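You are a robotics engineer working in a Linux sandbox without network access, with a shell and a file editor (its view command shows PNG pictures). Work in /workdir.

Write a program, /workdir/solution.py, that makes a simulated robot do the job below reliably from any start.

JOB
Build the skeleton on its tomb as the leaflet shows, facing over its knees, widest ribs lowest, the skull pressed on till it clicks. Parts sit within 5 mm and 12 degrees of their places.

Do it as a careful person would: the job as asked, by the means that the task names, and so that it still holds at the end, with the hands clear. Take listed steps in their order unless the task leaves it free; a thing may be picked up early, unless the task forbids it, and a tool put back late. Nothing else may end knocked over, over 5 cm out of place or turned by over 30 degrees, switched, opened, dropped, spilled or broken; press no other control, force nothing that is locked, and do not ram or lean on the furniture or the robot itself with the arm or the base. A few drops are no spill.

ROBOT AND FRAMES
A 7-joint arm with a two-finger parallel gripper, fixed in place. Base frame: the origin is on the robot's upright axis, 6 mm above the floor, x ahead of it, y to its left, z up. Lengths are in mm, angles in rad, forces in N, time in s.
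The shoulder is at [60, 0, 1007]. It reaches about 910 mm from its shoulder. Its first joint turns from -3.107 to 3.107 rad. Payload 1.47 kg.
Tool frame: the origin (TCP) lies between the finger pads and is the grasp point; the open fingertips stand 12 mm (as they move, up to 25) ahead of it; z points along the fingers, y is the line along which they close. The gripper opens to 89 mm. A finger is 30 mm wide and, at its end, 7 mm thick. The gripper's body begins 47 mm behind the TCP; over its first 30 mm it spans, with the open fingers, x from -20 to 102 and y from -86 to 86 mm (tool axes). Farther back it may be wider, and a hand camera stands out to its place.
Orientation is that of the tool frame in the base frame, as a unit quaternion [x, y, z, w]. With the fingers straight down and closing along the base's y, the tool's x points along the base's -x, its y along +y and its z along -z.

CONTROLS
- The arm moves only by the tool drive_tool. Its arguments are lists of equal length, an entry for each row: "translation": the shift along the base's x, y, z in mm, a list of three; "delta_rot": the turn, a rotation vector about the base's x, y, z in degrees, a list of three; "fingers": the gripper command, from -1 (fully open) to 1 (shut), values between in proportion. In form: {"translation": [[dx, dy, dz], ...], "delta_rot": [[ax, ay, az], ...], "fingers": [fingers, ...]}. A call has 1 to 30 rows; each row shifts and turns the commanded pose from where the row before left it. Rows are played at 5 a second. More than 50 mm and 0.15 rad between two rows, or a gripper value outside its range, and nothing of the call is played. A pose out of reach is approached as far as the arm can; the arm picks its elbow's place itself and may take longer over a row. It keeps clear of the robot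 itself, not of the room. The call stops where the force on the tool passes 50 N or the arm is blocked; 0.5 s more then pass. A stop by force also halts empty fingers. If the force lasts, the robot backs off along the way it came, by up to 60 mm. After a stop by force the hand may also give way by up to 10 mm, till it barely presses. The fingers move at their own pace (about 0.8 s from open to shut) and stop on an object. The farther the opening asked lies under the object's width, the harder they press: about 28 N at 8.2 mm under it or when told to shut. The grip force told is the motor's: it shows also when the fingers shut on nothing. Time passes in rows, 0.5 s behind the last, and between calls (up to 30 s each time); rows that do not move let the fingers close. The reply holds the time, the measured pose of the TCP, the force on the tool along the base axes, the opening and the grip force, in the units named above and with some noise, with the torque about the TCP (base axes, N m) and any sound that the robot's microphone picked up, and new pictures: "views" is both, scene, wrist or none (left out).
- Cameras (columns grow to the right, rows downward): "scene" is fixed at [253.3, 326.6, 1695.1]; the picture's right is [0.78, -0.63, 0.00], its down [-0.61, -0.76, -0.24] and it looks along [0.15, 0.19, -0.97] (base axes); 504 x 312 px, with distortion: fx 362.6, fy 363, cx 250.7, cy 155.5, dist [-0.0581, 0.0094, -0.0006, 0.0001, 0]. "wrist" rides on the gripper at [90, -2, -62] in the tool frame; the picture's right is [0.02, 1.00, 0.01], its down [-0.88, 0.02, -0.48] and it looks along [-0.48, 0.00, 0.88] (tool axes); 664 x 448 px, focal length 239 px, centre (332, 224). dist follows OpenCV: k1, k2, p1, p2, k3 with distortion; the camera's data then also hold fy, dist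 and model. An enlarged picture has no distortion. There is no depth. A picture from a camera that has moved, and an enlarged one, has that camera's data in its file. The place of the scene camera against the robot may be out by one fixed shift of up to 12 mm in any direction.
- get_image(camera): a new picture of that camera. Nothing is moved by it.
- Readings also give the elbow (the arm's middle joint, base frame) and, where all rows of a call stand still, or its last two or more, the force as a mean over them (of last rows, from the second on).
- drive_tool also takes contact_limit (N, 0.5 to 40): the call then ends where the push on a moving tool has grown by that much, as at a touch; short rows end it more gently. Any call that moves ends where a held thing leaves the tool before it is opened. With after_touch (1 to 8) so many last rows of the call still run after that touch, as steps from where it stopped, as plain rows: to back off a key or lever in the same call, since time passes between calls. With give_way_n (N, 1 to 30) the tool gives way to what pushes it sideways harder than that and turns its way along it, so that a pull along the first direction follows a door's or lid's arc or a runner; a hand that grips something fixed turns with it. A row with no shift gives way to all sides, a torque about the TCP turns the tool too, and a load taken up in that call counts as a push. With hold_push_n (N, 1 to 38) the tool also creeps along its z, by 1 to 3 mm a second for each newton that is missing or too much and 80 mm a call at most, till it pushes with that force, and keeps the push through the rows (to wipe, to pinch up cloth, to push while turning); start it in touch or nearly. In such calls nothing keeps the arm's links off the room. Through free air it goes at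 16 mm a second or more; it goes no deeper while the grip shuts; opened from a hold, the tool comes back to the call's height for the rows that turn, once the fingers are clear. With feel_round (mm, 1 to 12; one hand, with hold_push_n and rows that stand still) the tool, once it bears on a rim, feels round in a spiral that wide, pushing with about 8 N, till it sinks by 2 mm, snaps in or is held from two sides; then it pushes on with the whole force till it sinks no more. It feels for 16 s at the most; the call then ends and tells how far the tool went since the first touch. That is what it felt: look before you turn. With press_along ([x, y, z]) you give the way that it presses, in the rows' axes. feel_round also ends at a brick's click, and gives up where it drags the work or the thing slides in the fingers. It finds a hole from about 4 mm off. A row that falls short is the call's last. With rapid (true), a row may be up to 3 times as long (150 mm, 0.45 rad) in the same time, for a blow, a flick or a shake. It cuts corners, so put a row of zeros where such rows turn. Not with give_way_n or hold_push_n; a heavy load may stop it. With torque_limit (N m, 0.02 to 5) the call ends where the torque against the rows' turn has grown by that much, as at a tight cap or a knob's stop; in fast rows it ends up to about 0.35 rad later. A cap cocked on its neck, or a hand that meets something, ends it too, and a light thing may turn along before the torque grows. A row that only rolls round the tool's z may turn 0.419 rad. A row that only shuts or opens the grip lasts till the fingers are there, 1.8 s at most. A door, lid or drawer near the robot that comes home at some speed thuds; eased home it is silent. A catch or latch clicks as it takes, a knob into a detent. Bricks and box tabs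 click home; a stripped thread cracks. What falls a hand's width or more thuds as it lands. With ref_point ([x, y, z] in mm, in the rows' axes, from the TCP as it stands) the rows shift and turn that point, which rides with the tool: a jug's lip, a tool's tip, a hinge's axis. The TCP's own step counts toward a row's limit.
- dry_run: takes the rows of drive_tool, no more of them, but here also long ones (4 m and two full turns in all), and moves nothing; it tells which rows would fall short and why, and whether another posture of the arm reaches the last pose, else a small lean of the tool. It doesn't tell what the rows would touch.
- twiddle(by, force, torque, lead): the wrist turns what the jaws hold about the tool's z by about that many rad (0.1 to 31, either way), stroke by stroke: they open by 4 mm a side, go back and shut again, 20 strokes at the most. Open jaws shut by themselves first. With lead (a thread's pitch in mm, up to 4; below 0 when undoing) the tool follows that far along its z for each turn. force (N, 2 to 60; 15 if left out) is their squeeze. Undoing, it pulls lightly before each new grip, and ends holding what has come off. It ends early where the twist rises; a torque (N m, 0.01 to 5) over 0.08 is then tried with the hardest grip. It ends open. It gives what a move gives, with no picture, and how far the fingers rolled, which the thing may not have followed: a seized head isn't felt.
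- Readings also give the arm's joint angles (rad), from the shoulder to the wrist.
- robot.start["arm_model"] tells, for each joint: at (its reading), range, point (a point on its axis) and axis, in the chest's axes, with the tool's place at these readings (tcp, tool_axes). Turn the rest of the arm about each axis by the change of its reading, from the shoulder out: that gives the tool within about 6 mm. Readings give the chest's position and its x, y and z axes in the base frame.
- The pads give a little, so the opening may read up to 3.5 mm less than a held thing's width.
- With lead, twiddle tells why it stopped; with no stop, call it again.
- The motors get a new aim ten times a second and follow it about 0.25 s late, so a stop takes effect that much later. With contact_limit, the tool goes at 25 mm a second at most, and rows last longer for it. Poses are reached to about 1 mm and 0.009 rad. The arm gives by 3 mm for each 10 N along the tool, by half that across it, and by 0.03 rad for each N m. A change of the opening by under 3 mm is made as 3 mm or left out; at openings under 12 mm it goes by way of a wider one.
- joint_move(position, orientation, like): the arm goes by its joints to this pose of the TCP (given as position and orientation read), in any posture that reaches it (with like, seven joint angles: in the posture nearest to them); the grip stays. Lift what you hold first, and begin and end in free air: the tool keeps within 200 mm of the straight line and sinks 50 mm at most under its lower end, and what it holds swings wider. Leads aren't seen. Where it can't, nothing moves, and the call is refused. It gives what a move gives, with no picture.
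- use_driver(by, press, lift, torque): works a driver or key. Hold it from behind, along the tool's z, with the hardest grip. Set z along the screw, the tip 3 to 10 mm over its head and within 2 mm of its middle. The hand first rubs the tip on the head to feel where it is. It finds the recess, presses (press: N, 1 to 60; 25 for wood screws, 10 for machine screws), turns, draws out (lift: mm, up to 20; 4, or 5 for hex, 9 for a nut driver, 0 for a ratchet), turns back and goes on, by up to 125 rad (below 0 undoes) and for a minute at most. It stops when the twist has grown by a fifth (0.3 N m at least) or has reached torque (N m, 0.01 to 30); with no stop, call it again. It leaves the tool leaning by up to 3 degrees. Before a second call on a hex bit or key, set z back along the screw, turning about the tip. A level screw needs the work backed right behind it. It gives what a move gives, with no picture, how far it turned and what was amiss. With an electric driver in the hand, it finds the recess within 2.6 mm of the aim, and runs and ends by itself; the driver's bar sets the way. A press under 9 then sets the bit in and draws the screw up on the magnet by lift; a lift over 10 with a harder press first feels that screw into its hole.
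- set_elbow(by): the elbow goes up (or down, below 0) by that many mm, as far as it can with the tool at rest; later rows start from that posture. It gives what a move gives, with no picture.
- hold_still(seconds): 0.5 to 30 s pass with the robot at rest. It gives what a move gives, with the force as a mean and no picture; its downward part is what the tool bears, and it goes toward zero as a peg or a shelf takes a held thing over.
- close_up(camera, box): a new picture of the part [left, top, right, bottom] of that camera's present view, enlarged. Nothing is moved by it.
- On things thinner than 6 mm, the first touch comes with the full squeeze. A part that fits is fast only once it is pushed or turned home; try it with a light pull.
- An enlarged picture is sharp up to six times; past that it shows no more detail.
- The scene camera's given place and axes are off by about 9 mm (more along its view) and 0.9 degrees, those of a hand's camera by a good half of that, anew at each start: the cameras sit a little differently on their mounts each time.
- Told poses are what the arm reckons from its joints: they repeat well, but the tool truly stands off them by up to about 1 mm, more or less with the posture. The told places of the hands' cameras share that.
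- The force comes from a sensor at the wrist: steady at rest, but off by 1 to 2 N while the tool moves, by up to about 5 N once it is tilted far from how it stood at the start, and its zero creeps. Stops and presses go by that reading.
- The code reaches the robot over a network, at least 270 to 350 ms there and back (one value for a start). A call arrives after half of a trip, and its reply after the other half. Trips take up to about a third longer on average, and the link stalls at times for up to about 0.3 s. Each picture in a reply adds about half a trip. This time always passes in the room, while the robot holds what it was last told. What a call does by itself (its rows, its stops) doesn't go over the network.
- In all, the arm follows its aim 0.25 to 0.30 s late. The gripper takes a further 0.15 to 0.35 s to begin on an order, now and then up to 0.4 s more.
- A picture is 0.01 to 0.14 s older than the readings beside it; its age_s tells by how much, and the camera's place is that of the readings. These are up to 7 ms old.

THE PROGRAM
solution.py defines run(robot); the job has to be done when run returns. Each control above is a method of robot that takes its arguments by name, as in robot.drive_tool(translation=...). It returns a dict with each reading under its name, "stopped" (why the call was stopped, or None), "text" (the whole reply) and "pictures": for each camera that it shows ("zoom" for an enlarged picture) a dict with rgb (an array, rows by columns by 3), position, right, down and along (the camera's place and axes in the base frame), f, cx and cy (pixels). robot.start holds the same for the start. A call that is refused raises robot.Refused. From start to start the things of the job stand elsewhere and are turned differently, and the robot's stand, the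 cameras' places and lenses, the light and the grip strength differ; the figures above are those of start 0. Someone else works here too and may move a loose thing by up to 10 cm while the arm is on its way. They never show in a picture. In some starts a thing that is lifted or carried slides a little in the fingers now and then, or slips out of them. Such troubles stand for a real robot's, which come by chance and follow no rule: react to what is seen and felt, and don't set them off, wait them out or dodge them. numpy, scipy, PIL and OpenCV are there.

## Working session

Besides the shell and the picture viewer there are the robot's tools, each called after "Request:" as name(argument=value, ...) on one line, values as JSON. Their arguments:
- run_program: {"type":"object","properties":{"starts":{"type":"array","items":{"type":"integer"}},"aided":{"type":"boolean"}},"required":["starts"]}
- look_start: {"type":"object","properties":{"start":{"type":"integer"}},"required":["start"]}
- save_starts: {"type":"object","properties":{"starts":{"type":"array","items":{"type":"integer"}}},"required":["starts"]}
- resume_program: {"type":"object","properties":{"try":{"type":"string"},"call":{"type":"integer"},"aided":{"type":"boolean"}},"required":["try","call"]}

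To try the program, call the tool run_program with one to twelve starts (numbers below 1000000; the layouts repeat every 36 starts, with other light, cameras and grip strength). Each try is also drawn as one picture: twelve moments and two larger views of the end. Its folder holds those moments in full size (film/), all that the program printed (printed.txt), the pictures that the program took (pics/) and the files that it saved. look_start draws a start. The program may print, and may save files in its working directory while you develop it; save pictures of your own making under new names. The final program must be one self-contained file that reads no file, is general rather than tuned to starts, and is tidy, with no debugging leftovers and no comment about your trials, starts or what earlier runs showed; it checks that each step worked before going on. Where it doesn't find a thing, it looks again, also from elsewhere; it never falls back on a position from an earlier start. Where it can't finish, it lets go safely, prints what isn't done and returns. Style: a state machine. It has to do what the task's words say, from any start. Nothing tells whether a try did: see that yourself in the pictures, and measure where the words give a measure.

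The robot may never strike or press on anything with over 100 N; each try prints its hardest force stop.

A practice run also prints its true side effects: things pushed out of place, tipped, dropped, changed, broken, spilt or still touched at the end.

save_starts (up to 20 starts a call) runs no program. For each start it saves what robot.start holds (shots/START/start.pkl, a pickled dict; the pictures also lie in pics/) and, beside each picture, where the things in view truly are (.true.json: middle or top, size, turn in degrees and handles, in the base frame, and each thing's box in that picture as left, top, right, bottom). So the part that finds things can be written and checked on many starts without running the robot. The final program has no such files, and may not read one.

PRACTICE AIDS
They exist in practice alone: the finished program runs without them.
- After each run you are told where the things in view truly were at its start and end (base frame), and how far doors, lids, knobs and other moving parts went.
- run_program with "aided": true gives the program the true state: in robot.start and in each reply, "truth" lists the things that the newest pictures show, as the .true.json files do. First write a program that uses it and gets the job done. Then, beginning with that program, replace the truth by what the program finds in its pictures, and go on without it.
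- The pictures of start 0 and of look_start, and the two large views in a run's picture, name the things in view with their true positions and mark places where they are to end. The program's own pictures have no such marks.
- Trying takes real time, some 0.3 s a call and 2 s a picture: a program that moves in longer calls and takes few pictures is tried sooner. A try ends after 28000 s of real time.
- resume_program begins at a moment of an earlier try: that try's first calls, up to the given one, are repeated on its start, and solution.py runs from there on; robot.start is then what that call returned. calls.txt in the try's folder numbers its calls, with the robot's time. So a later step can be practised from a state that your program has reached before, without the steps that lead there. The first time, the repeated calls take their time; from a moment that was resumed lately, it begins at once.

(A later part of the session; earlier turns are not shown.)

```bash
cd /workdir && cat src/10_geometry.py src/22_kit.py src/25_hand.py
```

```text
import itertools
from collections import Counter
from dataclasses import dataclass, replace
from enum import Enum, auto
from functools import cached_property
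from typing import NamedTuple

import cv2
import numpy as np
from scipy import ndimage
from scipy.optimize import least_squares
from scipy.spatial import ConvexHull, cKDTree
from scipy.spatial.transform import Rotation

UP = np.array([0.0, 0.0, 1.0])
inv = np.linalg.inv
norm = np.linalg.norm


# ---------------------------------------------------------------- geometry
# A pose is a 4 x 4 matrix. Lengths are in mm, angles in degrees unless said otherwise.

def pose(position=(0, 0, 0), rotation=None):
    result = np.eye(4)
    result[:3, 3] = position
    if rotation is not None:
        result[:3, :3] = rotation
    return result


def shift(x=0.0, y=0.0, z=0.0):
    return pose((x, y, z))


def turn(axis, degrees):
    return pose(rotation=Rotation.from_euler(axis, degrees, degrees=True).as_matrix())


def standing(position, yaw):
    return pose(position) @ turn("z", yaw)


def turn_about(point, rotation_vector):
    return pose(point, Rotation.from_rotvec(rotation_vector, degrees=True).as_matrix()) @ pose(-np.asarray(point))


def apply(frame, points):
    return np.asarray(points, float) @ frame[:3, :3].T + frame[:3, 3]


def yaw_of(frame):
    return bearing_of(frame[:, 0])


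def lean_of(frame):
    return np.degrees(np.arccos(np.clip(frame[2, 2], -1, 1)))


def rotation_between(start, end):
    """The rotation vector (base axes, degrees) that takes one pose's axes to another's."""
    return Rotation.from_matrix(end[:3, :3] @ start[:3, :3].T).as_rotvec(degrees=True)


def distance(one, other):
    return norm(one[:3, 3] - other[:3, 3])


def alike(one, other, apart, angle):
    return distance(one, other) < apart and norm(rotation_between(one, other)) < angle


def between(start, end, share):
    """The start pose, shifted by a share of the way to the end pose."""
    return pose(share * (end[:3, 3] - start[:3, 3])) @ start


def worst(costs):
    """The highest of the costs; none is worked out after an endless one."""
    highest = 0.0
    for cost in costs:
        highest = max(highest, cost)
        if highest == np.inf:
            break
    return highest


def flat_tree(points):
    return cKDTree(points[:, :2])


def flat_gap(tree, points):
    """The least distance, seen from above and up to 100, between a tree's points and others."""
    return min(tree.query(points[:, :2], distance_upper_bound=100)[0].min(initial=100), 100)


def wrap(degrees):
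    return (degrees + 180.0) % 360.0 - 180.0


def unit(vectors):
    return vectors / np.maximum(norm(vectors, axis=-1, keepdims=True), 1e-9)


def heading(degrees):
    return np.array([np.cos(np.radians(degrees)), np.sin(np.radians(degrees)), 0.0])


def bearing_of(vector):
    return np.degrees(np.arctan2(vector[1], vector[0]))


def circle(count):
    angles = np.arange(count) * 2 * np.pi / count
    return np.c_[np.cos(angles), np.sin(angles)]


# ---------------------------------------------------------------- the kit
# Shapes are at the kit's nominal size; its scale is measured at each start. The origin of
# a bone is where its hole or peg meets its seat, z is up and the front is toward -y.

TOP = 70.0
POST = np.array([0.0, 14.0, 179.0])
PEG_LENGTH = 13.0
THINNEST = 10.0  # the pads come no closer than this on any part of a bone
CRANIUM = (0.0, -3.1, 27.0)
HOLDER_SOCKETS = np.array([(24, -43.7, TOP), (-24, -43.7, TOP), (-26, 0.4, TOP), (-26, 44.5, TOP)])


def tomb_shape():
    foot, neck, tip = square(0, 14, TOP, 3.5), square(0, 14, POST[2] - 3.8, 3.5), square(*POST, 1.8)
    rims = box_rims(0, 0, 60, 40, 0, TOP) + [socket(x, -14, TOP, 3.2) for x in (21, -21)]
    rims += [Rim(np.array([foot[k], neck[k]]), [heading(90 * k), heading(90 * k + 90)]) for k in range(4)]
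    return Shape([block(box_corners((-60, -40, 0), (60, 40, TOP)), traced=False),
                  block(np.r_[foot, neck, tip], traced=False)], rims + [Rim(tip, [UP], weight=3.0)])


def holder_shape(sockets=()):
    return Shape([block(box_corners((-45, -62.5, 0), (45, 62.5, TOP)), traced=False)],
                 box_rims(0, 0, 45, 62.5, 0, TOP) + [socket(*mouth, 3.4) for mouth in sockets])


def peg():
    return block(np.r_[square(0, 0, 2, 3.04), square(0, 0, 2 - PEG_LENGTH, 3.04), square(0, 0, -PEG_LENGTH, 2.0)])


def leg_shape():
    shin = [((side * x, y, z), 2.85) for side in (1, -1) for x, y, z in ((2.85, -50, 9), (3.3, -54.2, -55.4))]
    foot = [((0, -55.5, -55.8), 2.1), ((4.8, -73.4, -60.3), 2.2), ((-4.8, -73.4, -60.3), 2.2)]
    return Shape([peg(), ball((0, 0, 8), 8.1), rod((0, 0, 8), (0, -48, 9), 5.9), Solid(*shin), Solid(*foot),
                  rod((2.35, -49.9, 9.05), (-2.35, -49.9, 9.05), 6.15), ball((0, -54.2, -55.4), 5.7)])


def arm_shape():
    forearm = [((x + side * 2, 0, z), 4.4) for side in (1, -1) for x, z in ((30.65, 15.6), (35.95, 42.85))]
    digits = [rod((36, 0, 43.4), (36 + x, 0, z), 1.8)
              for x, z in ((-10.2, 55.95), (-5.2, 63.1), (0, 65.5), (5.2, 63.1), (10.2, 55.95))]
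    return Shape([peg(), ball((0, 0, 7.6), 7.6), rod((0, 0, 7.6), (30, 0, 12.6), 5.05), ball((30, 0, 12.6), 6.9),
                  Solid(*forearm), ball((36, 0, 47.6), (7.65, 5.4, 7.1))] + digits)


def pelvis_shape():
    solids = [drum(0, 0, 0, 20, 10.3)]
    for side in (1, -1):
        solids += [Solid(((side * 16.8, 0, 20), (11, 5.7, 0)), ((side * 16.4, 0, 14.6), (11.5, 7.2, 4)),
                         ((side * 14, 0, 8), (8, 5, 2))), ball((side * 11.4, 0, 4.5), (7.7, 10.7, 4.5))]
    return Shape(solids, bore(0, 20, 3.75) + [arc(0, 0, 20, 10.4, 35, 145), arc(0, 0, 20, 10.4, 215, 325)])


def vertebra_shape():
    flanges = [Solid(((0, 0, z), (9.2, 9.2, 0)), ((0, 0, z + 1.5), (10.3, 10.3, 0)), ((0, 0, z + 3), (9.2, 9.2, 0)))
               for z in (0, 8)]
    return Shape(flanges + [drum(0, 0, 0, 11, 8)], bore(0, 11, 3.75) + [arc(0, 0, 11, 9.2)])


def rib_shape(half_width, half_depth):
    ring = circle(20) * (half_width, half_depth) - (0, half_depth)
    solids = [rod((*p, z), (*q, z), 2.55) for z in (3, 11) for p, q in zip(ring, np.roll(ring, 1, 0))]
    return Shape(solids + [drum(0, 0, 0, 14, 8.75), drum(0, -2 * half_depth, 0, 14, 4.75, 3.7)],
                 bore(0, 14, 3.75) + [arc(0, 0, 14, 8.75)])


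def shoulder_shape():
    solids = [drum(0, 0, 0, 13, 8.75)]
    rims = bore(0, 13, 3.75) + [arc(0, 0, 13, 8.75, 40, 140), arc(0, 0, 13, 8.75, 220, 320)]
    for side, outward in ((1, 0), (-1, 180)):
        solids += [drum(side * 34, 0, 0, 13, 8.15),
                   rod((side * 6, 0, 6.5), (side * 28, 0, 6.5), (1, 7, 6.5), (1, 5, 6.4))]
        rims += bore(side * 34, 13, 3.2) + [arc(side * 34, 0, 13, 8.15, outward - 150, outward + 150)]
    return Shape(solids, rims)


def skull_shape():
    solids = [ball(CRANIUM, (20.3, 21.75, 19)), drum(0, 0, 0, 14, 9.4),
              Solid(((0, -11.4, 5.6), (13.25, 12.8, 5.6)), ((0, -10.9, 0), (11.6, 12.0, 0)))]
    rims = [dark_oval((0, -22.85, 17.55), (1.85, 2.55), 0, 9), bore(0, 0, 3.8)[1]]
    for side in (1, -1):
        solids.append(ball((side * 12.4, -16, 18), 6.0))
        rims.append(dark_oval((side * 8.75, -21.85, 27.6), (5.35, 5.85), side * 26.5, -3.5))
    return Shape(solids, rims)


class Hold(NamedTuple):
    """A point between the pads, the line they close along, a cost, and how far the tips may reach past the point."""
    point: tuple
    line: tuple
    cost: float = 0.0
    depth: float = 14.0


class Kind(Shape):
    """A kind of bone.

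    holds: where it can be gripped.
    best_seen_from: where the camera should be while the bone is held.
    symmetries: the turns about z after which it is the same.
    tumbles_about: fallen over, it has this axis either level or upright.
    pegged: it is a limb with a peg, not a bone with a hole for the post.
    reversible: it is the same upside down."""

    def __init__(self, name, shape, holds, best_seen_from=UP, symmetries=(0,), tumbles_about="z",
                 pegged=False, reversible=False):
        super().__init__(shape.solids, shape.rims)
        self.name, self.holds, self.best_seen_from = name, holds, unit(np.array(best_seen_from, float))
        self.symmetries, self.tumbles_about = symmetries, tumbles_about
        self.pegged, self.reversible = pegged, reversible
        self.radius = norm(self.skin() - self.skin().mean(0), axis=1).max()

    def attitudes(self, fallen):
        """Turns that cover the ways in which it may lie."""
        tips = [np.eye(4)]
        if fallen:
            tips += [turn("x", angle) for angle in (90, 180, 270)] + [turn("y", angle) for angle in (90, 270)]
            if self.tumbles_about == "any":
                tips += [turn("x", lean) @ turn("z", angle)
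                         for lean in range(25, 180, 26) for angle in range(0, 360, 30)]
            elif self.tumbles_about == "z":
                tips += [turn("x", 90) @ turn("z", angle) for angle in range(45, 360, 90)]
            else:
                tips += [turn(self.tumbles_about, angle) for angle in range(0, 360, 15) if angle % 90]
        return [turn("z", yaw) @ tip for tip in tips if lean_of(tip) < 95 or not self.reversible
                for yaw in range(0, 360 if fallen else 360 // len(self.symmetries), 15)]


X, Y = np.eye(3)[:2]


def rib_kind(name, half_width, half_depth):
    holds = [Hold((0, -half_depth, 9), heading(angle), {0: 0, 90: 0.3}.get(angle, 3)) for angle in range(0, 180, 15)]
    return Kind(name, rib_shape(half_width, half_depth), holds, reversible=True)


def skull_holds():
    lines = [unit(np.array(line, float)) for line in itertools.product((1, 0, -1), repeat=3) if line > (0, 0, 0)]
    return [Hold(CRANIUM, line, 1 - np.abs(line).max()) for line in lines if abs(line[2]) < 0.9]


THIGH, SHIN = (0, -25.5, 8.5), (0, -52.3, -26)
LEG_HOLDS = [Hold(THIGH, X), Hold(THIGH, UP, 4), Hold(SHIN, Y, 4), Hold(SHIN, X, 4)]
ARM_HOLDS = [Hold((34.5, 0, 35), Y), Hold((33.5, 0, 30), (5, 0, -1), 6), Hold((15, 0, 10), (-1, 0, 6), 6)]
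SHOULDER_HOLDS = ([Hold((x, 0, 8), Y, abs(x) / 9) for x in (0, 34, -34)]
                  + [Hold((0, y, 6.5), UP, 4, depth=4) for y in (7, -7)])

TOMB, HOLDER, HOLDER_BLOCK = tomb_shape(), holder_shape(HOLDER_SOCKETS), holder_shape()
LEG = Kind("leg", leg_shape(), LEG_HOLDS, (0, 1, 1), tumbles_about="x", pegged=True)
ARM = Kind("arm", arm_shape(), ARM_HOLDS, (-1, 0, 1), tumbles_about="y", pegged=True)
PELVIS = Kind("pelvis", pelvis_shape(), [Hold((0, 0, 14), Y), Hold((0, 0, 16), X, 1)], UP, (0, 180), "x")
VERTEBRA = Kind("vertebra", vertebra_shape(), [Hold((0, 0, 9), heading(angle)) for angle in range(0, 180, 30)],
                UP, (0, 90, 180, 270), reversible=True)
WIDE_RIBS = rib_kind("wide rib ring", 26.3, 17.0)
MIDDLE_RIBS = rib_kind("middle rib ring", 21.3, 15.5)
NARROW_RIBS = rib_kind("narrow rib ring", 16.3, 14.0)
SHOULDERS = Kind("shoulder bone", shoulder_shape(), SHOULDER_HOLDS, UP, (0, 180), "x", reversible=True)
SKULL = Kind("skull", skull_shape(), skull_holds(), (0, -1, 0.8), tumbles_about="any")

# The leaflet's steps: each bone and its place on the tomb.
STEPS = [(LEG, standing((21, -14, TOP), 0)), (LEG, standing((-21, -14, TOP), 0))]
STEPS += [(kind, shift(0, POST[1], TOP + height)) for kind, height in (
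    (PELVIS, 0), (VERTEBRA, 20), (VERTEBRA, 31), (WIDE_RIBS, 42), (MIDDLE_RIBS, 56), (NARROW_RIBS, 70),
    (SHOULDERS, 84), (SKULL, 97))]
STEPS += [(ARM, standing((34, POST[1], TOP + 97), 0)), (ARM, standing((-34, POST[1], TOP + 97), 180))]


def step_of(kind):
    return [kind for kind, _ in STEPS].index(kind)


# ---------------------------------------------------------------- the gripper and the arm

def tip_reach(opening):
    """How far the fingertips stand ahead of the TCP; they swing on 55 mm links."""
    return np.sqrt(55.0 ** 2 - (opening / 2 - 9.0) ** 2) - 30.0


def finger_boxes(opening):
    """Boxes (low corner, high corner; tool frame) round the fingers and their links."""
    half, tip = opening / 2, tip_reach(opening)
    boxes = [((-15.5, half, tip - 41), (15.5, half + 7, tip)),
             ((-9, half + 7, tip - 48), (9, half + 14, tip - 8)),
             ((-16, half + 4, tip - 56), (16, half + 22, tip - 39)),
             ((-16, half + 4, tip - 68), (16, half + 33, tip - 50)),
             ((-16, min(half + 6, 14 + half / 3), -95), (16, max(half + 42, 57), tip - 62))]
    boxes += [((a[0], -b[1], a[2]), (b[0], -a[1], b[2])) for a, b in boxes]
    return np.array(boxes, float)


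def body_boxes(lens):
    """Boxes round the gripper's body, the wrist, and the camera whose lens is at the given place."""
    x, y, z = lens
    return np.array([((-26, -42, -75), (26, 42, -47)), ((-32, -52, -105), (32, 52, -70)),
                     ((-38, -52, -155), (38, 52, -105)), ((-46, -46, -300), (46, 46, -150)),
                     ((-58, -17, -122), (-30, 17, -82)),
                     ((x - 18, y - 14, z - 42), (x + 18, y + 14, z - 3)),
                     ((55, min(y, 0) - 7, z - 56), (x, max(y, 0) + 7, z - 22)),
                     ((30, min(y, 0) - 7, -135), (60, max(y, 0) + 7, -98))], float)


def gap_to_boxes(points, boxes):
    """The least distance from points to boxes, up to 25; below zero if a point lies inside one."""
    low, high = boxes[:, 0].min(0) - 25, boxes[:, 1].max(0) + 25
    for axis in (1, 0, 2):
        points = points[(points[:, axis] > low[axis]) & (points[:, axis] < high[axis])]
    if not len(points):
        return 25.0
    middle, half = boxes.mean(1).astype(np.float32), np.ptp(boxes, axis=1).astype(np.float32) / 2
    beyond = np.abs(points.T.astype(np.float32)[:, None] - middle.T[..., None]) - half.T[..., None]
    deepest = beyond.max(0).min()
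    return float(deepest if deepest < 0 else min(25.0, np.sqrt((np.maximum(beyond, 0) ** 2).sum(0).min())))


def lowest_corner(tool, boxes):
    return tool[2, 3] + (boxes * tool[2, :3]).min(1).sum(1).min()


class Kinematics:
    """The arm's joints, from the model that the robot tells at the start."""

    def __init__(self, start):
        model = start["arm_model"]
        chest = pose(start["chest position"], np.array(start["chest axes"]).T)
        self.zero = np.array(model["at"])
        self.low, self.high = np.array(model["range"]).T
        self.points = apply(chest, model["point"])
        self.axes = unit(np.array(model["axis"]) @ chest[:3, :3].T)
        self.crosses = np.array([np.cross(np.eye(3), axis) for axis in self.axes])
        self.tool = chest @ pose(model["tcp"], Rotation.from_matrix(np.array(model["tool_axes"]).T).as_matrix())
        self.shoulder = self.points[1]

    def bearing(self, point):
        return bearing_of(point - self.shoulder)

    def reach(self, points):
        return norm((points - self.shoulder)[..., :2], axis=-1)

    def forward(self, joints):
        """The tool's pose, and a point on each joint's axis and its direction."""
        angles = (joints - self.zero)[:, None, None]
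        turns = np.eye(3) + np.sin(angles) * self.crosses + (1 - np.cos(angles)) * (self.crosses @ self.crosses)
        rotation, offset, points, axes = np.eye(3), np.zeros(3), [], []
        for point, axis, joint in zip(self.points, self.axes, turns):
            points.append(rotation @ point + offset)
            axes.append(rotation @ axis)
            rotation = rotation @ joint
            offset = points[-1] - rotation @ point
        return pose(offset, rotation) @ self.tool, np.array(points), np.array(axes)

    def follow(self, tool, joints):
        """The joint angles for a pose that are near the given ones and have the same third, or None."""
        joints, free = np.array(joints), [0, 1, 3, 4, 5, 6]
        joints[3] = max(joints[3], 0.7)
        for _ in range(25):
            now, points, axes = self.forward(joints)
            error = np.r_[(tool[:3, 3] - now[:3, 3]) / 300, np.radians(rotation_between(now, tool))]
            if np.abs(error).max() < 1e-3:
                return joints if joints[3] > 0.55 else None
            slopes = np.c_[np.cross(axes, now[:3, 3] - points) / 300, axes][free]
            step = np.linalg.solve(slopes @ slopes.T + 1e-3 * np.eye(6), slopes @ error)
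            joints[free] += step * min(1.0, 0.5 / np.abs(step).max())
        return None

    def solve(self, tool, swivel=0.0, leeway=0.08):
        """The joint angles for a pose with the third joint at swivel (rad), or None. They keep a leeway (rad)
        to the ends of their ranges, the elbow bent, and the hand off the robot's stand."""
        wrist = apply(tool, (0, 0, -247))
        bearing, (x, y, z) = self.bearing(wrist), (self.shoulder - wrist) @ tool[:3, :3]
        if np.hypot(np.hypot(x, y) - 76, z) > 647 or self.reach(wrist) < 190 or self.reach(tool[:3, 3]) < 240:
            return None
        roll = wrap(bearing - np.degrees(np.arctan2(tool[0, 1], -tool[1, 1])))
        joints = self.follow(tool, (np.radians(bearing) - 0.6 * swivel, 0.3 + 0.6 * abs(swivel), swivel,
                                    1.5, -0.8 * swivel, 1.3, np.radians(roll)))
        if joints is None or max(abs(joints[0]), np.radians(abs(bearing))) > 1.85 or joints[3] < 0.62:
            return None
        joints[6] = np.radians(wrap(np.degrees(joints[6])))
        return joints if min((joints - self.low).min(), (self.high - joints).min()) > leeway else None


def hand_pose(position, camera_side, tilt=0.0):
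    """The tool pointing down, its camera toward a heading and then raised by a tilt."""
    return standing(position, camera_side) @ turn("y", -tilt) @ turn("x", 180)
```

```bash
cd /workdir && cat src/40_scene.py src/45_planner.py
```

```text
# ---------------------------------------------------------------- what is on the table

LEAFLET_HEIGHT = 290.0


class Scene:
    """All that is known about the table and the things on it."""

    def __init__(self, middle):
        self.middle = middle
        self.tomb = self.holder = None
        self.loose = []                  # bones on the table or in the holder
        self.placed = {}                 # step number -> the bone's pose in the tomb's frame
        self.clutter = np.zeros((0, 3))  # points on things that are no part of the job
        self.chart = self.inland = self.bare = None

    @property
    def table(self):
        return self.middle[2]

    @property
    def scale(self):
        return self.tomb.scale

    @property
    def step(self):
        """The first step that is not done."""
        return next(step for step in itertools.count() if step not in self.placed)

    def open_steps(self, kind):
        """The steps for which a kind of bone can be used next."""
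        steps = [step for step in range(len(STEPS)) if STEPS[step][0] is kind and step not in self.placed]
        return steps if kind.pegged else steps[:1]

    def place(self, step):
        """The bone of a step where it belongs."""
        kind, place = STEPS[step]
        return Body(kind, self.tomb.pose @ pose(place[:3, 3] * self.scale, place[:3, :3]), self.scale)

    def built(self, step):
        """The bone of a finished step where it was last seen."""
        return self.place(step).at(self.tomb.pose @ self.placed[step])

    def note_placed(self, step, bone):
        self.placed[step] = inv(self.tomb.pose) @ bone.pose

    def missing(self):
        """The kinds of the bones that are still needed and not found."""
        needed = Counter(kind for step, (kind, _) in enumerate(STEPS) if step not in self.placed)
        return list(needed - Counter(bone.shape for bone in self.loose))

    def points(self, *without, clutter=True):
        """Points on everything, except on the given bodies or the bones of the given steps."""
        bodies = [body for body in [self.tomb, self.holder] + self.loose if body and body not in without]
        bodies += [self.built(step) for step in self.placed if step not in without]
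        return np.vstack([body.skin() for body in bodies] + [self.clutter if clutter else self.clutter[:0]])

    def leg_room(self):
        """Points on the legs that are still to come."""
        return np.vstack([self.place(step).skin() for step in self.open_steps(LEG)] + [np.zeros((0, 3))])

    def fixtures(self):
        """Points on the things that are not to be moved out of the way."""
        return self.points(self.tomb, *self.placed, *(bone for bone in self.loose if not self.in_holder(bone)))

    def in_holder(self, bone):
        return bone.shape.pegged and lean_of(bone.pose) < 15 and bone.position[2] > self.table + 0.9 * TOP * self.scale

    def as_gripped(self, bone):
        """A bone as it is to be gripped: a limb in the holder halfway between the sides to which it can lean."""
        if not self.in_holder(bone):
            return bone
        across = bone.pose[:3, "xy".index(bone.shape.tumbles_about)]
        level = np.degrees(np.cross(across, unit(across * (1, 1, 0))))
        return bone.at(turn_about(bone.point((0, 0, -PEG_LENGTH / 2)), level) @ bone.pose)

    def chart_table(self, views):
        """Note where the table is bare and how far each cell is from its edge."""
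        self.chart = Chart(self.middle, 520, 4.0)
        layers = [self.chart.lay(view, view.bare) for view in views]
        self.bare = np.nansum(layers, 0) > 0.9
        patches, _ = ndimage.label(ndimage.binary_closing(known_mean(layers) > 0.45))
        top = self.chart.grid[patches == np.bincount(patches[patches > 0]).argmax()]
        self.inland = ndimage.distance_transform_edt(self.chart.hull(top)) * self.chart.grain

    def chart_clutter(self, views):
        """Find the other things: where the table is not bare, as high as no view sees past them.
        The broad ones are leaflets, which lean away from the robot."""
        chart = self.chart
        top = chart.grid[self.inland > 0]
        far = norm(top[:, :2], axis=1)
        back = unit(top[far < far.min() + 30].mean(0) * (1, 1, 0))
        unknown = ~self.bare & chart.hull(np.r_[top, top + 300 * back])
        unknown &= chart.distances(self.points(clutter=False)) > 9
        patches, _ = ndimage.label(ndimage.binary_opening(unknown, iterations=2))
        heights = np.arange(0, LEAFLET_HEIGHT, 8.0)
        solid = np.zeros(patches.shape + heights.shape, bool)
        for label in np.unique(patches[(self.inland > 12) & (patches > 0)]):
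            patch = patches == label
            feet = chart.grid[patch]
            leaflet = ndimage.distance_transform_edt(patch).max() * chart.grain > 85
            stands = np.ones(len(feet), bool)
            for level, height in enumerate(heights if leaflet else heights[heights < 130]):
                if leaflet:
                    stands &= pick(patch, chart.cells(feet - 0.5 * height * back))
                for view in views:
                    pixels = view.project(feet + 0.7 * height * UP)[0]
                    stands &= (pick(view.bare, pixels) == 0) | ((pixels < 0) | (pixels > view.size)).any(1)
                solid[patch, level] = stands
        solid = solid[::2, ::2]
        row, column, level = np.nonzero(solid & ~ndimage.binary_erosion(solid, border_value=1))
        points = chart.grid[2 * row, 2 * column] + heights[level, None] * UP
        self.clutter = points[norm(points[:, :2], axis=1) < 1000]

    def edge_distance(self, points):
        return pick(self.inland, self.chart.cells(points))

    def promising_spots(self, views, level):
        """A chart of how likely a bone that is not yet known lies on a level."""
        chart = Chart((*self.middle[:2], level), 520, 4.0)
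        bone = known_mean([chart.lay(view, cv2.blur(view.ivory, (3, 3)), 9.0) for view in views])
        bone *= (self.inland > 4) & (chart.distances(self.points(self.tomb, self.holder, clutter=False)) > 6)
        return chart, cv2.GaussianBlur(bone, (0, 0), 2.0) - cv2.GaussianBlur(bone, (0, 0), 9.0)


# ---------------------------------------------------------------- planning

HOVER = 55.0        # the hand waits this far from a grip
AIM_HEIGHT = 12.0   # a bone is lined up this far over the post or socket
PLAY = 11.0         # the fingers open this much wider than a bone
LOOKOUT = 390.0     # the camera's height over the table when it looks round
EASY_REACH = 665.0  # the post must not be farther from the shoulder
STEEPEST = 62.0     # the most that the hand leans
DOWN = turn("x", 180)


@dataclass(eq=False)
class Grip:
    """The tool's pose in a bone's frame, the width between the pads and the middle of the
    hold in the tool's frame."""
    tool: np.ndarray
    width: float
    middle: np.ndarray
    cost: float

    @property
    def opening(self):
        return min(self.width + PLAY, Arm.WIDEST)


@dataclass(eq=False)
class Goal:
    """Where a bone is to go, for a step of the leaflet or for the meantime. It slides so far down the post
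    or into a socket."""
    pose: np.ndarray
    step: int = None
    slide: float = 0.0
    cost: float = 0.0

    @property
    def retreat(self):
        return max(self.slide + AIM_HEIGHT, HOVER)


@dataclass
class Plan:
    bone: Body
    grip: Grip
    goal: Goal
    pick_swivel: float
    place_swivel: float
    aside: float
    cost: float


def cheapest(options):
    return min(filter(None, options), key=lambda option: option.cost, default=None)


def raised(tool, height):
    return shift(z=height) @ tool


def drawn_back(tool, length):
    return tool @ shift(z=-length)


def aiming(tool, goal, aside):
    """The tool over its place, and so far aside that the camera sees past the bone."""
    return pose((goal.slide + AIM_HEIGHT) * UP - aside * unit(tool[:3, 0] * (1, 1, 0))) @ tool


def grips(bone, table):
    """The ways to take a bone from above as it lies, with the fingertips as deep as its seat and the table let them."""
    skin, upward = bone.shape.skin() * bone.scale, bone.pose[2, :3]
    for (point, line, cost, most), side, angle in itertools.product(bone.shape.holds, (1, -1), range(0, 360, 5)):
        across = side * unit(np.array(line, float))
        if abs(across @ upward) < 0.14:
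            across = unit(across - (across @ upward) * upward)
        sideways = unit(np.cross(UP if abs(across[2]) < 0.9 else Y, across))
        axes = np.c_[sideways, across, np.cross(sideways, across)]
        held = pose(np.array(point) * bone.scale, axes) @ turn("y", angle)
        lying = shift(z=-table) @ bone.pose @ held
        if lean_of(lying @ DOWN) > STEEPEST or abs(lying[2, 1]) > 0.45:
            continue
        x, y, z = apply(inv(held), skin).T
        on_line = max(np.ptp(y[np.hypot(x, z) < 4.0]), THINNEST * bone.scale)
        floors = np.array([lying[2], held[2] if lean_of(held @ DOWN) <= STEEPEST and point[2] > 0 else lying[2]])
        unseen = 3 * (1 - held[:3, :3] @ unit(np.array([0.76, 0, -0.65])) @ bone.shape.best_seen_from)
        for along in (0, -5, 5, -9, 9) + (-12, 12) * bone.shape.pegged:
            room = floors[:, 3] - along * floors[:, 0] - np.abs(floors[:, :2]) @ (15.5, (on_line + PLAY) / 2 + 8)
            deepest = min(most, ((room - 1.3) / -floors[:, 2]).min())
            for depth in np.arange(deepest, 1.8 if bone.shape.pegged else 3.0, -3.0):
                covered = y[(np.abs(x + along) < 15.5) & (z < depth + 0.5) & (z > depth - 41)]
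                width = max(np.ptp(covered), THINNEST * bone.scale)
                if width < min(on_line + 2.5, Arm.WIDEST - 4):
                    middle = np.array([along, 0, tip_reach(width) - depth])
                    yield Grip(held @ shift(y=(covered.min() + covered.max()) / 2) @ pose(-middle), width, middle,
                               cost + unseen + 4 / (15.5 - abs(along)) + 6 / depth)


def tipped(limb, angles):
    """A limb's attitude when it is tipped by each of the angles from one side toward the other."""
    return [limb.pose @ turn("y" if limb.shape is LEG else "x", angle) for angle in angles]


def better_attitudes(bone):
    """The attitudes to put a bone down in: a limb on its side, another bone as it lies or more upright."""
    if bone.shape.pegged:
        flat = "xy".index(bone.shape.tumbles_about)
        return [attitude for attitude in tipped(bone, (0, 90, -90)) if abs(attitude[2, flat]) > 0.95] or [bone.pose]
    axis = unit(np.cross(bone.pose[:3, 2], UP)) if lean_of(bone.pose) < 160 else bone.pose[:3, 0]
    return [turn_about(bone.position, angle * axis) @ bone.pose
            for angle in np.unique(np.minimum((0, 56, 90, 120), round(lean_of(bone.pose))))]


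class Planner:
    """Finds grips, postures and ways that keep clear of the scene, less the given bodies."""

    def __init__(self, arm, scene, *without, reserved=np.zeros((0, 3))):
        self.model, self.scene, self.mount = arm.model, scene, arm.mount
        self.body = body_boxes(arm.mount[:3, 3])
        self.known = np.r_[scene.points(*without, clutter=False), reserved]
        self.everything = cKDTree(np.r_[self.known, scene.clutter])

    def gaps(self, points, tool, opening):
        """How far the pads, and how far the rest of the hand, are from the points and the table."""
        local, fingers = apply(inv(tool), points), finger_boxes(opening)
        pads, links, body = (min(gap_to_boxes(local, boxes), lowest_corner(tool, boxes) - self.scene.table)
                             for boxes in (fingers[::5], np.delete(fingers, (0, 5), 0), self.body))
        return pads, min(links, body - 2.5)

    def tightness(self, tool, opening):
        """What it costs to have the hand at a pose: endless if it touches something known."""
        pads, rest = self.gaps(self.known, tool, opening)
        if min(pads, rest) < 1.1:
            return np.inf
        rough = self.gaps(self.scene.clutter, tool, opening)[1]
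        return 0.12 * max(8 - rest, 0) + 0.3 * max(8 - rough, 0)

    def forearm_gap(self, joints):
        points = self.model.forward(joints)[1]
        spine = np.r_[np.linspace(points[3], points[5], 10), np.linspace(points[5], points[6], 3)[:2]]
        return self.everything.query(spine, distance_upper_bound=100)[0].min() - 60

    def posture(self, *tools):
        """The cost of passing through the poses and the least swivel of the elbow for it. A wrist
        that is about straight is the last resort."""
        for bend, swivel in itertools.product((0.42, -1.2), (0.0, 0.7, -0.7, 1.1, -1.1, 1.35, -1.35, 1.5, -1.5)):
            rolls = []
            for tool in tools:
                joints = self.model.solve(tool, swivel, 0.3)
                if joints is None or joints[5] < bend or self.forearm_gap(joints) < 10:
                    break
                rolls.append(joints[6])
            if len(rolls) == len(tools) and np.ptp(rolls) < 1.0:
                return 0.8 * abs(swivel) + 3 * (bend < 0), swivel
        return np.inf, None

    def taking(self, bone, grip):
        """The cost of a pick, and the swivel for it."""
        tool = bone.pose @ grip.tool
        hover = drawn_back(tool, HOVER)
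        cost = worst(self.tightness(between(tool, hover, share), grip.opening) for share in (0, 0.25, 0.5, 1))
        if cost == np.inf or self.gaps(bone.skin(), tool, grip.width)[1] < 1:
            return np.inf, None
        if any(min(self.gaps(bone.skin(), between(tool, hover, share), grip.opening)) < 1 for share in (0.2, 0.4, 0.7)):
            return np.inf, None
        strain, swivel = self.posture(tool, hover)
        return cost + strain, swivel

    def placing(self, bone, grip, goal):
        """The cost of putting a bone at a goal, the swivel for it and how far aside to aim from."""
        tool = goal.pose @ grip.tool
        tools = [raised(tool, height) for height in np.arange(0, goal.slide + AIM_HEIGHT + 12, 12)]
        tools += [drawn_back(tool, share * goal.retreat) for share in (0.3, 1.0)]
        cost = worst(self.tightness(passed, grip.opening - 4) for passed in tools)
        eye, skin = apply(grip.tool, self.mount[:3, 3]), bone.shape.skin() * bone.scale
        shadow = eye + (skin - eye) * (skin[:, 2].min() - AIM_HEIGHT - eye[2]) / np.minimum(skin[:, 2:] - eye[2], -1)
        for aside in (np.clip((shadow @ unit(eye * (1, 1, 0))).max() + 14, 15, 50), 0.0) if cost < np.inf else ():
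            aim = aiming(tool, goal, aside)
            if self.tightness(aim, grip.width) < np.inf:
                strain, swivel = self.posture(tool, aim, tools[-1])
                if strain < np.inf:
                    blind = bone.shape.pegged and self.hidden(goal.pose[:3, 3], apply(aim, self.mount[:3, 3]), 4)
                    return cost + strain + (aside == 0) + 3 * blind, swivel, aside
        return np.inf, None, None

    def plan(self, bone, goals, failed=()):
        """The best way to take a bone to one of the goals, unlike the failed grips if possible, or None."""
        options, table = [], self.scene.table
        for grip in grips(bone, table):
            cost = grip.cost + lean_of(bone.pose @ grip.tool @ DOWN) ** 2 / 4000
            cost += 2 * sum(norm(rotation_between(grip.tool, other.tool)) < 15 for other in failed)
            fingers = finger_boxes(grip.opening - 4)
            for goal in goals:
                tool = goal.pose @ grip.tool
                if lean_of(tool @ DOWN) <= STEEPEST and lowest_corner(tool, fingers) > table:
                    options.append((cost + goal.cost + lean_of(tool @ DOWN) ** 2 / 4000, grip, goal))
        best, picks, rivals = None, {}, 0
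        for cost, grip, goal in sorted(options, key=lambda option: option[0]):
            if best and (cost > best.cost - 0.2 or rivals > 400):
                break
            if grip not in picks:
                picks[grip] = self.taking(bone, grip)
            cost += picks[grip][0]
            if cost < (best.cost if best else np.inf):
                rivals += best is not None
                more, swivel, aside = self.placing(bone, grip, goal)
                if cost + more < (best.cost if best else np.inf):
                    best = Plan(bone, grip, goal, picks[grip][1], swivel, aside, cost + more)
        return best

    def free_goals(self, bone, attitudes, heights=(0,)):
        """Goals on clear parts of the table in easy reach, for a bone in any of the attitudes."""
        scene, chart = self.scene, self.scene.chart
        free = np.minimum(chart.distances(np.r_[self.everything.data, scene.leg_room()]), scene.inland + 10)
        merit = np.minimum(free, 100) - 0.15 * np.abs(self.model.reach(chart.grid) - 500)
        merit -= 0.03 * norm(chart.grid - bone.middle, axis=2)
        goals = []
        for rank in range(2):
            spot = chart.peak(merit)
            merit[norm(chart.grid - spot, axis=2) < 60] = -np.inf
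            for attitude, yaw, height in itertools.product(attitudes, range(-135, 181, 45), heights):
                goals.append(Goal(resting(bone, turn("z", yaw) @ attitude, spot + height * UP),
                                  cost=lean_of(attitude) / 10 + rank + abs(yaw) / 300 + height / 4))
        return goals

    def holder_goals(self, bone):
        """Goals for a limb in those sockets of the holder where it has room."""
        holder, skin = self.scene.holder, bone.shape.skin()
        places = [holder.pose @ standing(mouth * bone.scale, yaw)
                  for mouth in HOLDER_SOCKETS for yaw in range(0, 360, 90)]
        above_peg = skin[(skin[:, 2] > 3) | (norm(skin, axis=1) > 20)] * bone.scale
        return [Goal(place, slide=PEG_LENGTH * bone.scale) for place in places
                if bone.shape.pegged and self.everything.query(apply(raised(place, 3), above_peg))[0].min() > 4]

    def plan_aside(self, bone, final_goals, failed):
        """A plan to put a bone on the table or a limb into the holder, if possible so that it can go on
        from there. Failing that, a limb is laid on its other side."""
        holder_goals, plans = self.holder_goals(bone), []
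        goals = holder_goals + self.free_goals(bone, better_attitudes(bone), (0,) if bone.shape.pegged else (0, 5, 13))
        while len(plans) < 12 and (plan := self.plan(bone, goals, failed)):
            righted = lean_of(plan.goal.pose) < lean_of(bone.pose) - 20 and not bone.shape.pegged
            if righted or self.plan(bone.at(plan.goal.pose), final_goals + ([] if plan.goal.slide else holder_goals)):
                return plan
            plans.append(plan)
            goals.remove(plan.goal)
        turned_over = self.free_goals(bone, tipped(bone, (120, -120))) if bone.shape.pegged else []
        return self.plan(bone, turned_over, failed) or cheapest(plan for plan in plans if not plan.goal.slide)

    def tomb_move(self):
        """The least move that brings the tomb in easy reach with room for its legs: the tool at
        the post before and after."""
        scene, tomb = self.scene, self.scene.tomb
        post = tomb.point(POST)
        farthest = max(EASY_REACH - 10, self.model.reach(post) - 38)
        foot = tomb.skin()[TOMB.skin()[:, 2] < 1]
        bulk = np.vstack([foot] + [scene.built(step).skin() for step in scene.placed])[::2]
        room, all_things, fixed = scene.leg_room()[::3], flat_tree(self.everything.data), flat_tree(scene.fixtures())
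        margin = min(6, flat_gap(all_things, bulk))
        moves = itertools.product(range(-90, 91, 10), range(-90, 91, 10), range(-81, 82, 9))
        for x, y, yaw in sorted(moves, key=lambda move: (np.hypot(*move[:2]) / 45) ** 4 + (move[2] / 30) ** 4):
            way = np.array([x, y, 0])
            motions = [standing(post + share * way, share * yaw) @ pose(-post) for share in (1, 0.7, 0.4)]
            if (self.model.reach(post + way) > farthest or flat_gap(fixed, apply(motions[0], room)) < 12
                    or scene.edge_distance(apply(motions[0], bulk)).min() < 5
                    or any(flat_gap(all_things, apply(motion, bulk)) < margin for motion in motions)):
                continue
            for side in (0, 180, 90, 270):
                tool = hand_pose(post - 20 * UP, yaw_of(tomb.pose) + side)
                tools = (tool, motions[0] @ tool, raised(tool, HOVER), raised(motions[0] @ tool, HOVER))
                if self.posture(*tools)[0] == 0 and worst(self.tightness(passed, 30) for passed in tools) < 0.5:
                    return tools[:2]
        return None

    def strokes(self, bone):
        """Lines along which a fingertip would push a bone into the open, the best first: where each begins and its way.
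        The bone may brush past fixed things and shove other bones."""
        scene, skin, middle = self.scene, bone.skin()[::2], bone.middle
        fixed = flat_tree(scene.points(*(other for other in scene.loose if not scene.in_holder(other))))
        things, lines = flat_tree(self.everything.data), []
        for way in map(heading, range(0, 360, 15)):
            blocked = np.mean(fixed.query((skin + 25 * way)[:, :2])[0] < 2) * (skin[:, 2].min() < scene.table + 30)
            if blocked > 0.12 or scene.edge_distance([middle + 60 * way])[0] < 45:
                continue
            cost = (300 * blocked + 0.2 * abs(self.model.reach(middle + 50 * way) - 500)
                    - np.minimum(things.query((skin + 50 * way)[:, :2])[0], 80).mean())
            for offset in range(-40, 41, 8):
                point = middle + offset * np.cross(UP, way)
                beside = np.abs(np.cross(skin - point, way)[:, 2])
                if beside.min() < 8:
                    behind = ((point - skin) @ way)[beside < 18].max()
                    lines.append((cost + 0.4 * abs(offset), point - behind * way, way))
        return [line[1:] for line in sorted(lines, key=lambda line: line[0])]

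    def nudge(self, bone):
        """A stroke of the shut fingers that pushes a bone into the open: the tool at its start and end."""
        skin, lines = bone.skin(), self.strokes(bone)
        for length, (point, way) in itertools.product((60, 30), lines):
            for roll, tilt, twist in itertools.product((0, 20, -20, 40, -40), (0, 25, -25), (90, -90, 0, 180)):
                tip = hand_pose(point - 20 * way, bearing_of(way) + twist, tilt) @ turn("x", roll)
                tool = drawn_back(tip, tip_reach(0))
                tool = raised(tool, skin[:, 2].min() + 2.5 - lowest_corner(tool, finger_boxes(0)))
                tools = [pose(share * (length + 10) * way) @ tool for share in (0, 1, 0.5, 0.25, 0.75)]
                tools += [drawn_back(tool, share * HOVER) for share in (0.5, 1)]
                if (worst(self.tightness(passed, 0) for passed in tools) < 1 and self.posture(*tools)[0] < np.inf
                        and all(min(self.gaps(skin, passed, 0)) > 1 for passed in [tool] + tools[-2:])):
                    return tools[:2]
        raise Setback(f"there is no way to take the {bone.shape.name}")

    def clearance(self, tool, opening, load):
        """How far the hand and its load (points in the tool's frame) are from everything."""
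        gap = min(self.gaps(self.everything.data, tool, opening))
        if len(load):
            points = apply(tool, load)
            gap = min(gap, self.everything.query(points, distance_upper_bound=30)[0].min(),
                      points[:, 2].min() - self.scene.table)
        return gap

    def ramp(self, tool, other, solve, level, opening, load):
        """A way from a pose to a level: up and perhaps somewhat off it or, with a load, toward the other
        pose and then down. Gives its poses, the joints at the last of them and how clear it is."""
        rise, outward = level - tool[2, 3], heading(self.model.bearing(tool[:3, 3]))
        ways = [[tool, pose(max(rise, 0) * UP + length * outward) @ tool]
                for length in (0, -40, 40, -80, 100, -140, -200)]
        if len(load) and rise < -30:
            sides = [pose(length * heading(bearing_of((other - tool)[:3, 3]) + off)) @ tool
                     for length in (60, 100, 140) for off in (0, 35, -35)]
            ways = [[tool, side, raised(side, rise)] for side in sides
                    if min(self.clearance(raised(side, share * rise), opening, load) for share in (1, 0.7, 0.4)) > 15]
        for way in ways:
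            joints = [solve(corner) for corner in way[1:]]
            if all(angles is not None for angles in joints):
                passed = [between(one, next_one, share) for one, next_one in zip(way, way[1:])
                          for share in np.linspace(0, 1, int(distance(one, next_one) / 15) + 2)[1:]]
                return way, joints[-1], min(self.clearance(place, opening, load) for place in passed)
        return None

    def across(self, start, end, steps, straight):
        """The poses at the steps of the joints, with the TCP on a straight line if that is asked for and in reach."""
        tools = [start] + [self.model.forward(step)[0] for step in steps[1:-1]] + [end]
        line = [pose(point, tool[:3, :3]) for point, tool in zip(np.linspace(start, end, len(steps))[:, :3, 3], tools)]
        return line if straight and all(self.model.follow(*pair) is not None for pair in zip(line, steps)) else tools

    def route(self, start, joints, end, swivel, opening, load):
        """The lowest clear way from pose to pose, so that a bone has not far to fall. Gives the poses
        up to the level, those across with their joints, and those from the level on."""
        best, floor = None, min(start[2, 3], end[2, 3])
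        lowest = floor if len(load) else max(floor, self.scene.table + 150)
        for level in np.arange(lowest, max(lowest, self.scene.table + 420) + 1, 25):
            up = self.ramp(start, end, lambda tool: self.model.follow(tool, joints), level, opening, load)
            down = self.ramp(end, start, lambda tool: self.model.solve(tool, swivel), level, opening, load)
            if up and down:
                count = int((np.abs(down[1] - up[1]) * (30, 30, 15, 20, 12, 15, 8)).max()) + 2
                steps = np.linspace(up[1], down[1], count)
                tools = self.across(up[0][-1], down[0][-1], steps, len(load) > 0)
                gap = min(up[2] + 14, down[2] + 14, *(self.forearm_gap(step) + 5 for step in steps),
                          *(self.clearance(tool, opening, load) for tool in tools))
                if best is None or gap > best[0]:
                    best = gap, up[0], tools, steps, down[0][::-1]
                if gap > 15:
                    break
        if best is None:
            raise Setback("the arm has no way there")
        return best[1:]

    def hidden(self, point, eye, radius):
        """Whether something stands between the eye and a thing of that radius at a point."""
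        sight = point + unit(eye - point) * np.arange(2.3 * radius, min(norm(eye - point), 300), radius / 2.5)[:, None]
        return self.everything.query(sight, distance_upper_bound=radius)[0].min() < radius

    def in_view(self, point, tool):
        x, y, z = apply(inv(tool @ self.mount), point)
        return abs(x) < 0.9 * z and -0.65 * z < y < 0.2 * z

    def lookout(self, point, eyes):
        """A high pose from which the camera sees a point, from another side than the given eyes did, or None."""
        sides = [UP] + [unit(heading(angle) + slope * UP) for slope in (2.2, 1.15) for angle in range(0, 360, 30)]

        def cost(side):
            alike = sum(np.exp(6 * (side @ unit(eye - point) - 1)) for eye in eyes)
            return 2 * alike - side[2] + 1.5 * self.hidden(point, point + LOOKOUT * side, 25)

        for side in sorted(sides, key=cost):
            eye = point + side * (self.scene.table + LOOKOUT - point[2]) / side[2]
            for twist, tilt in itertools.product((0, 70, -70, 125, -125), (30, 10, 50)):
                tool = hand_pose((0, 0, 0), self.model.bearing(eye) + twist, tilt)
                tool[:3, 3] = eye - apply(tool, self.mount[:3, 3])
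                if (self.in_view(point, tool) and self.clearance(tool, Arm.WIDEST, ()) > 20
                        and self.model.solve(tool, leeway=0.3) is not None):
                    return tool
        return None
```

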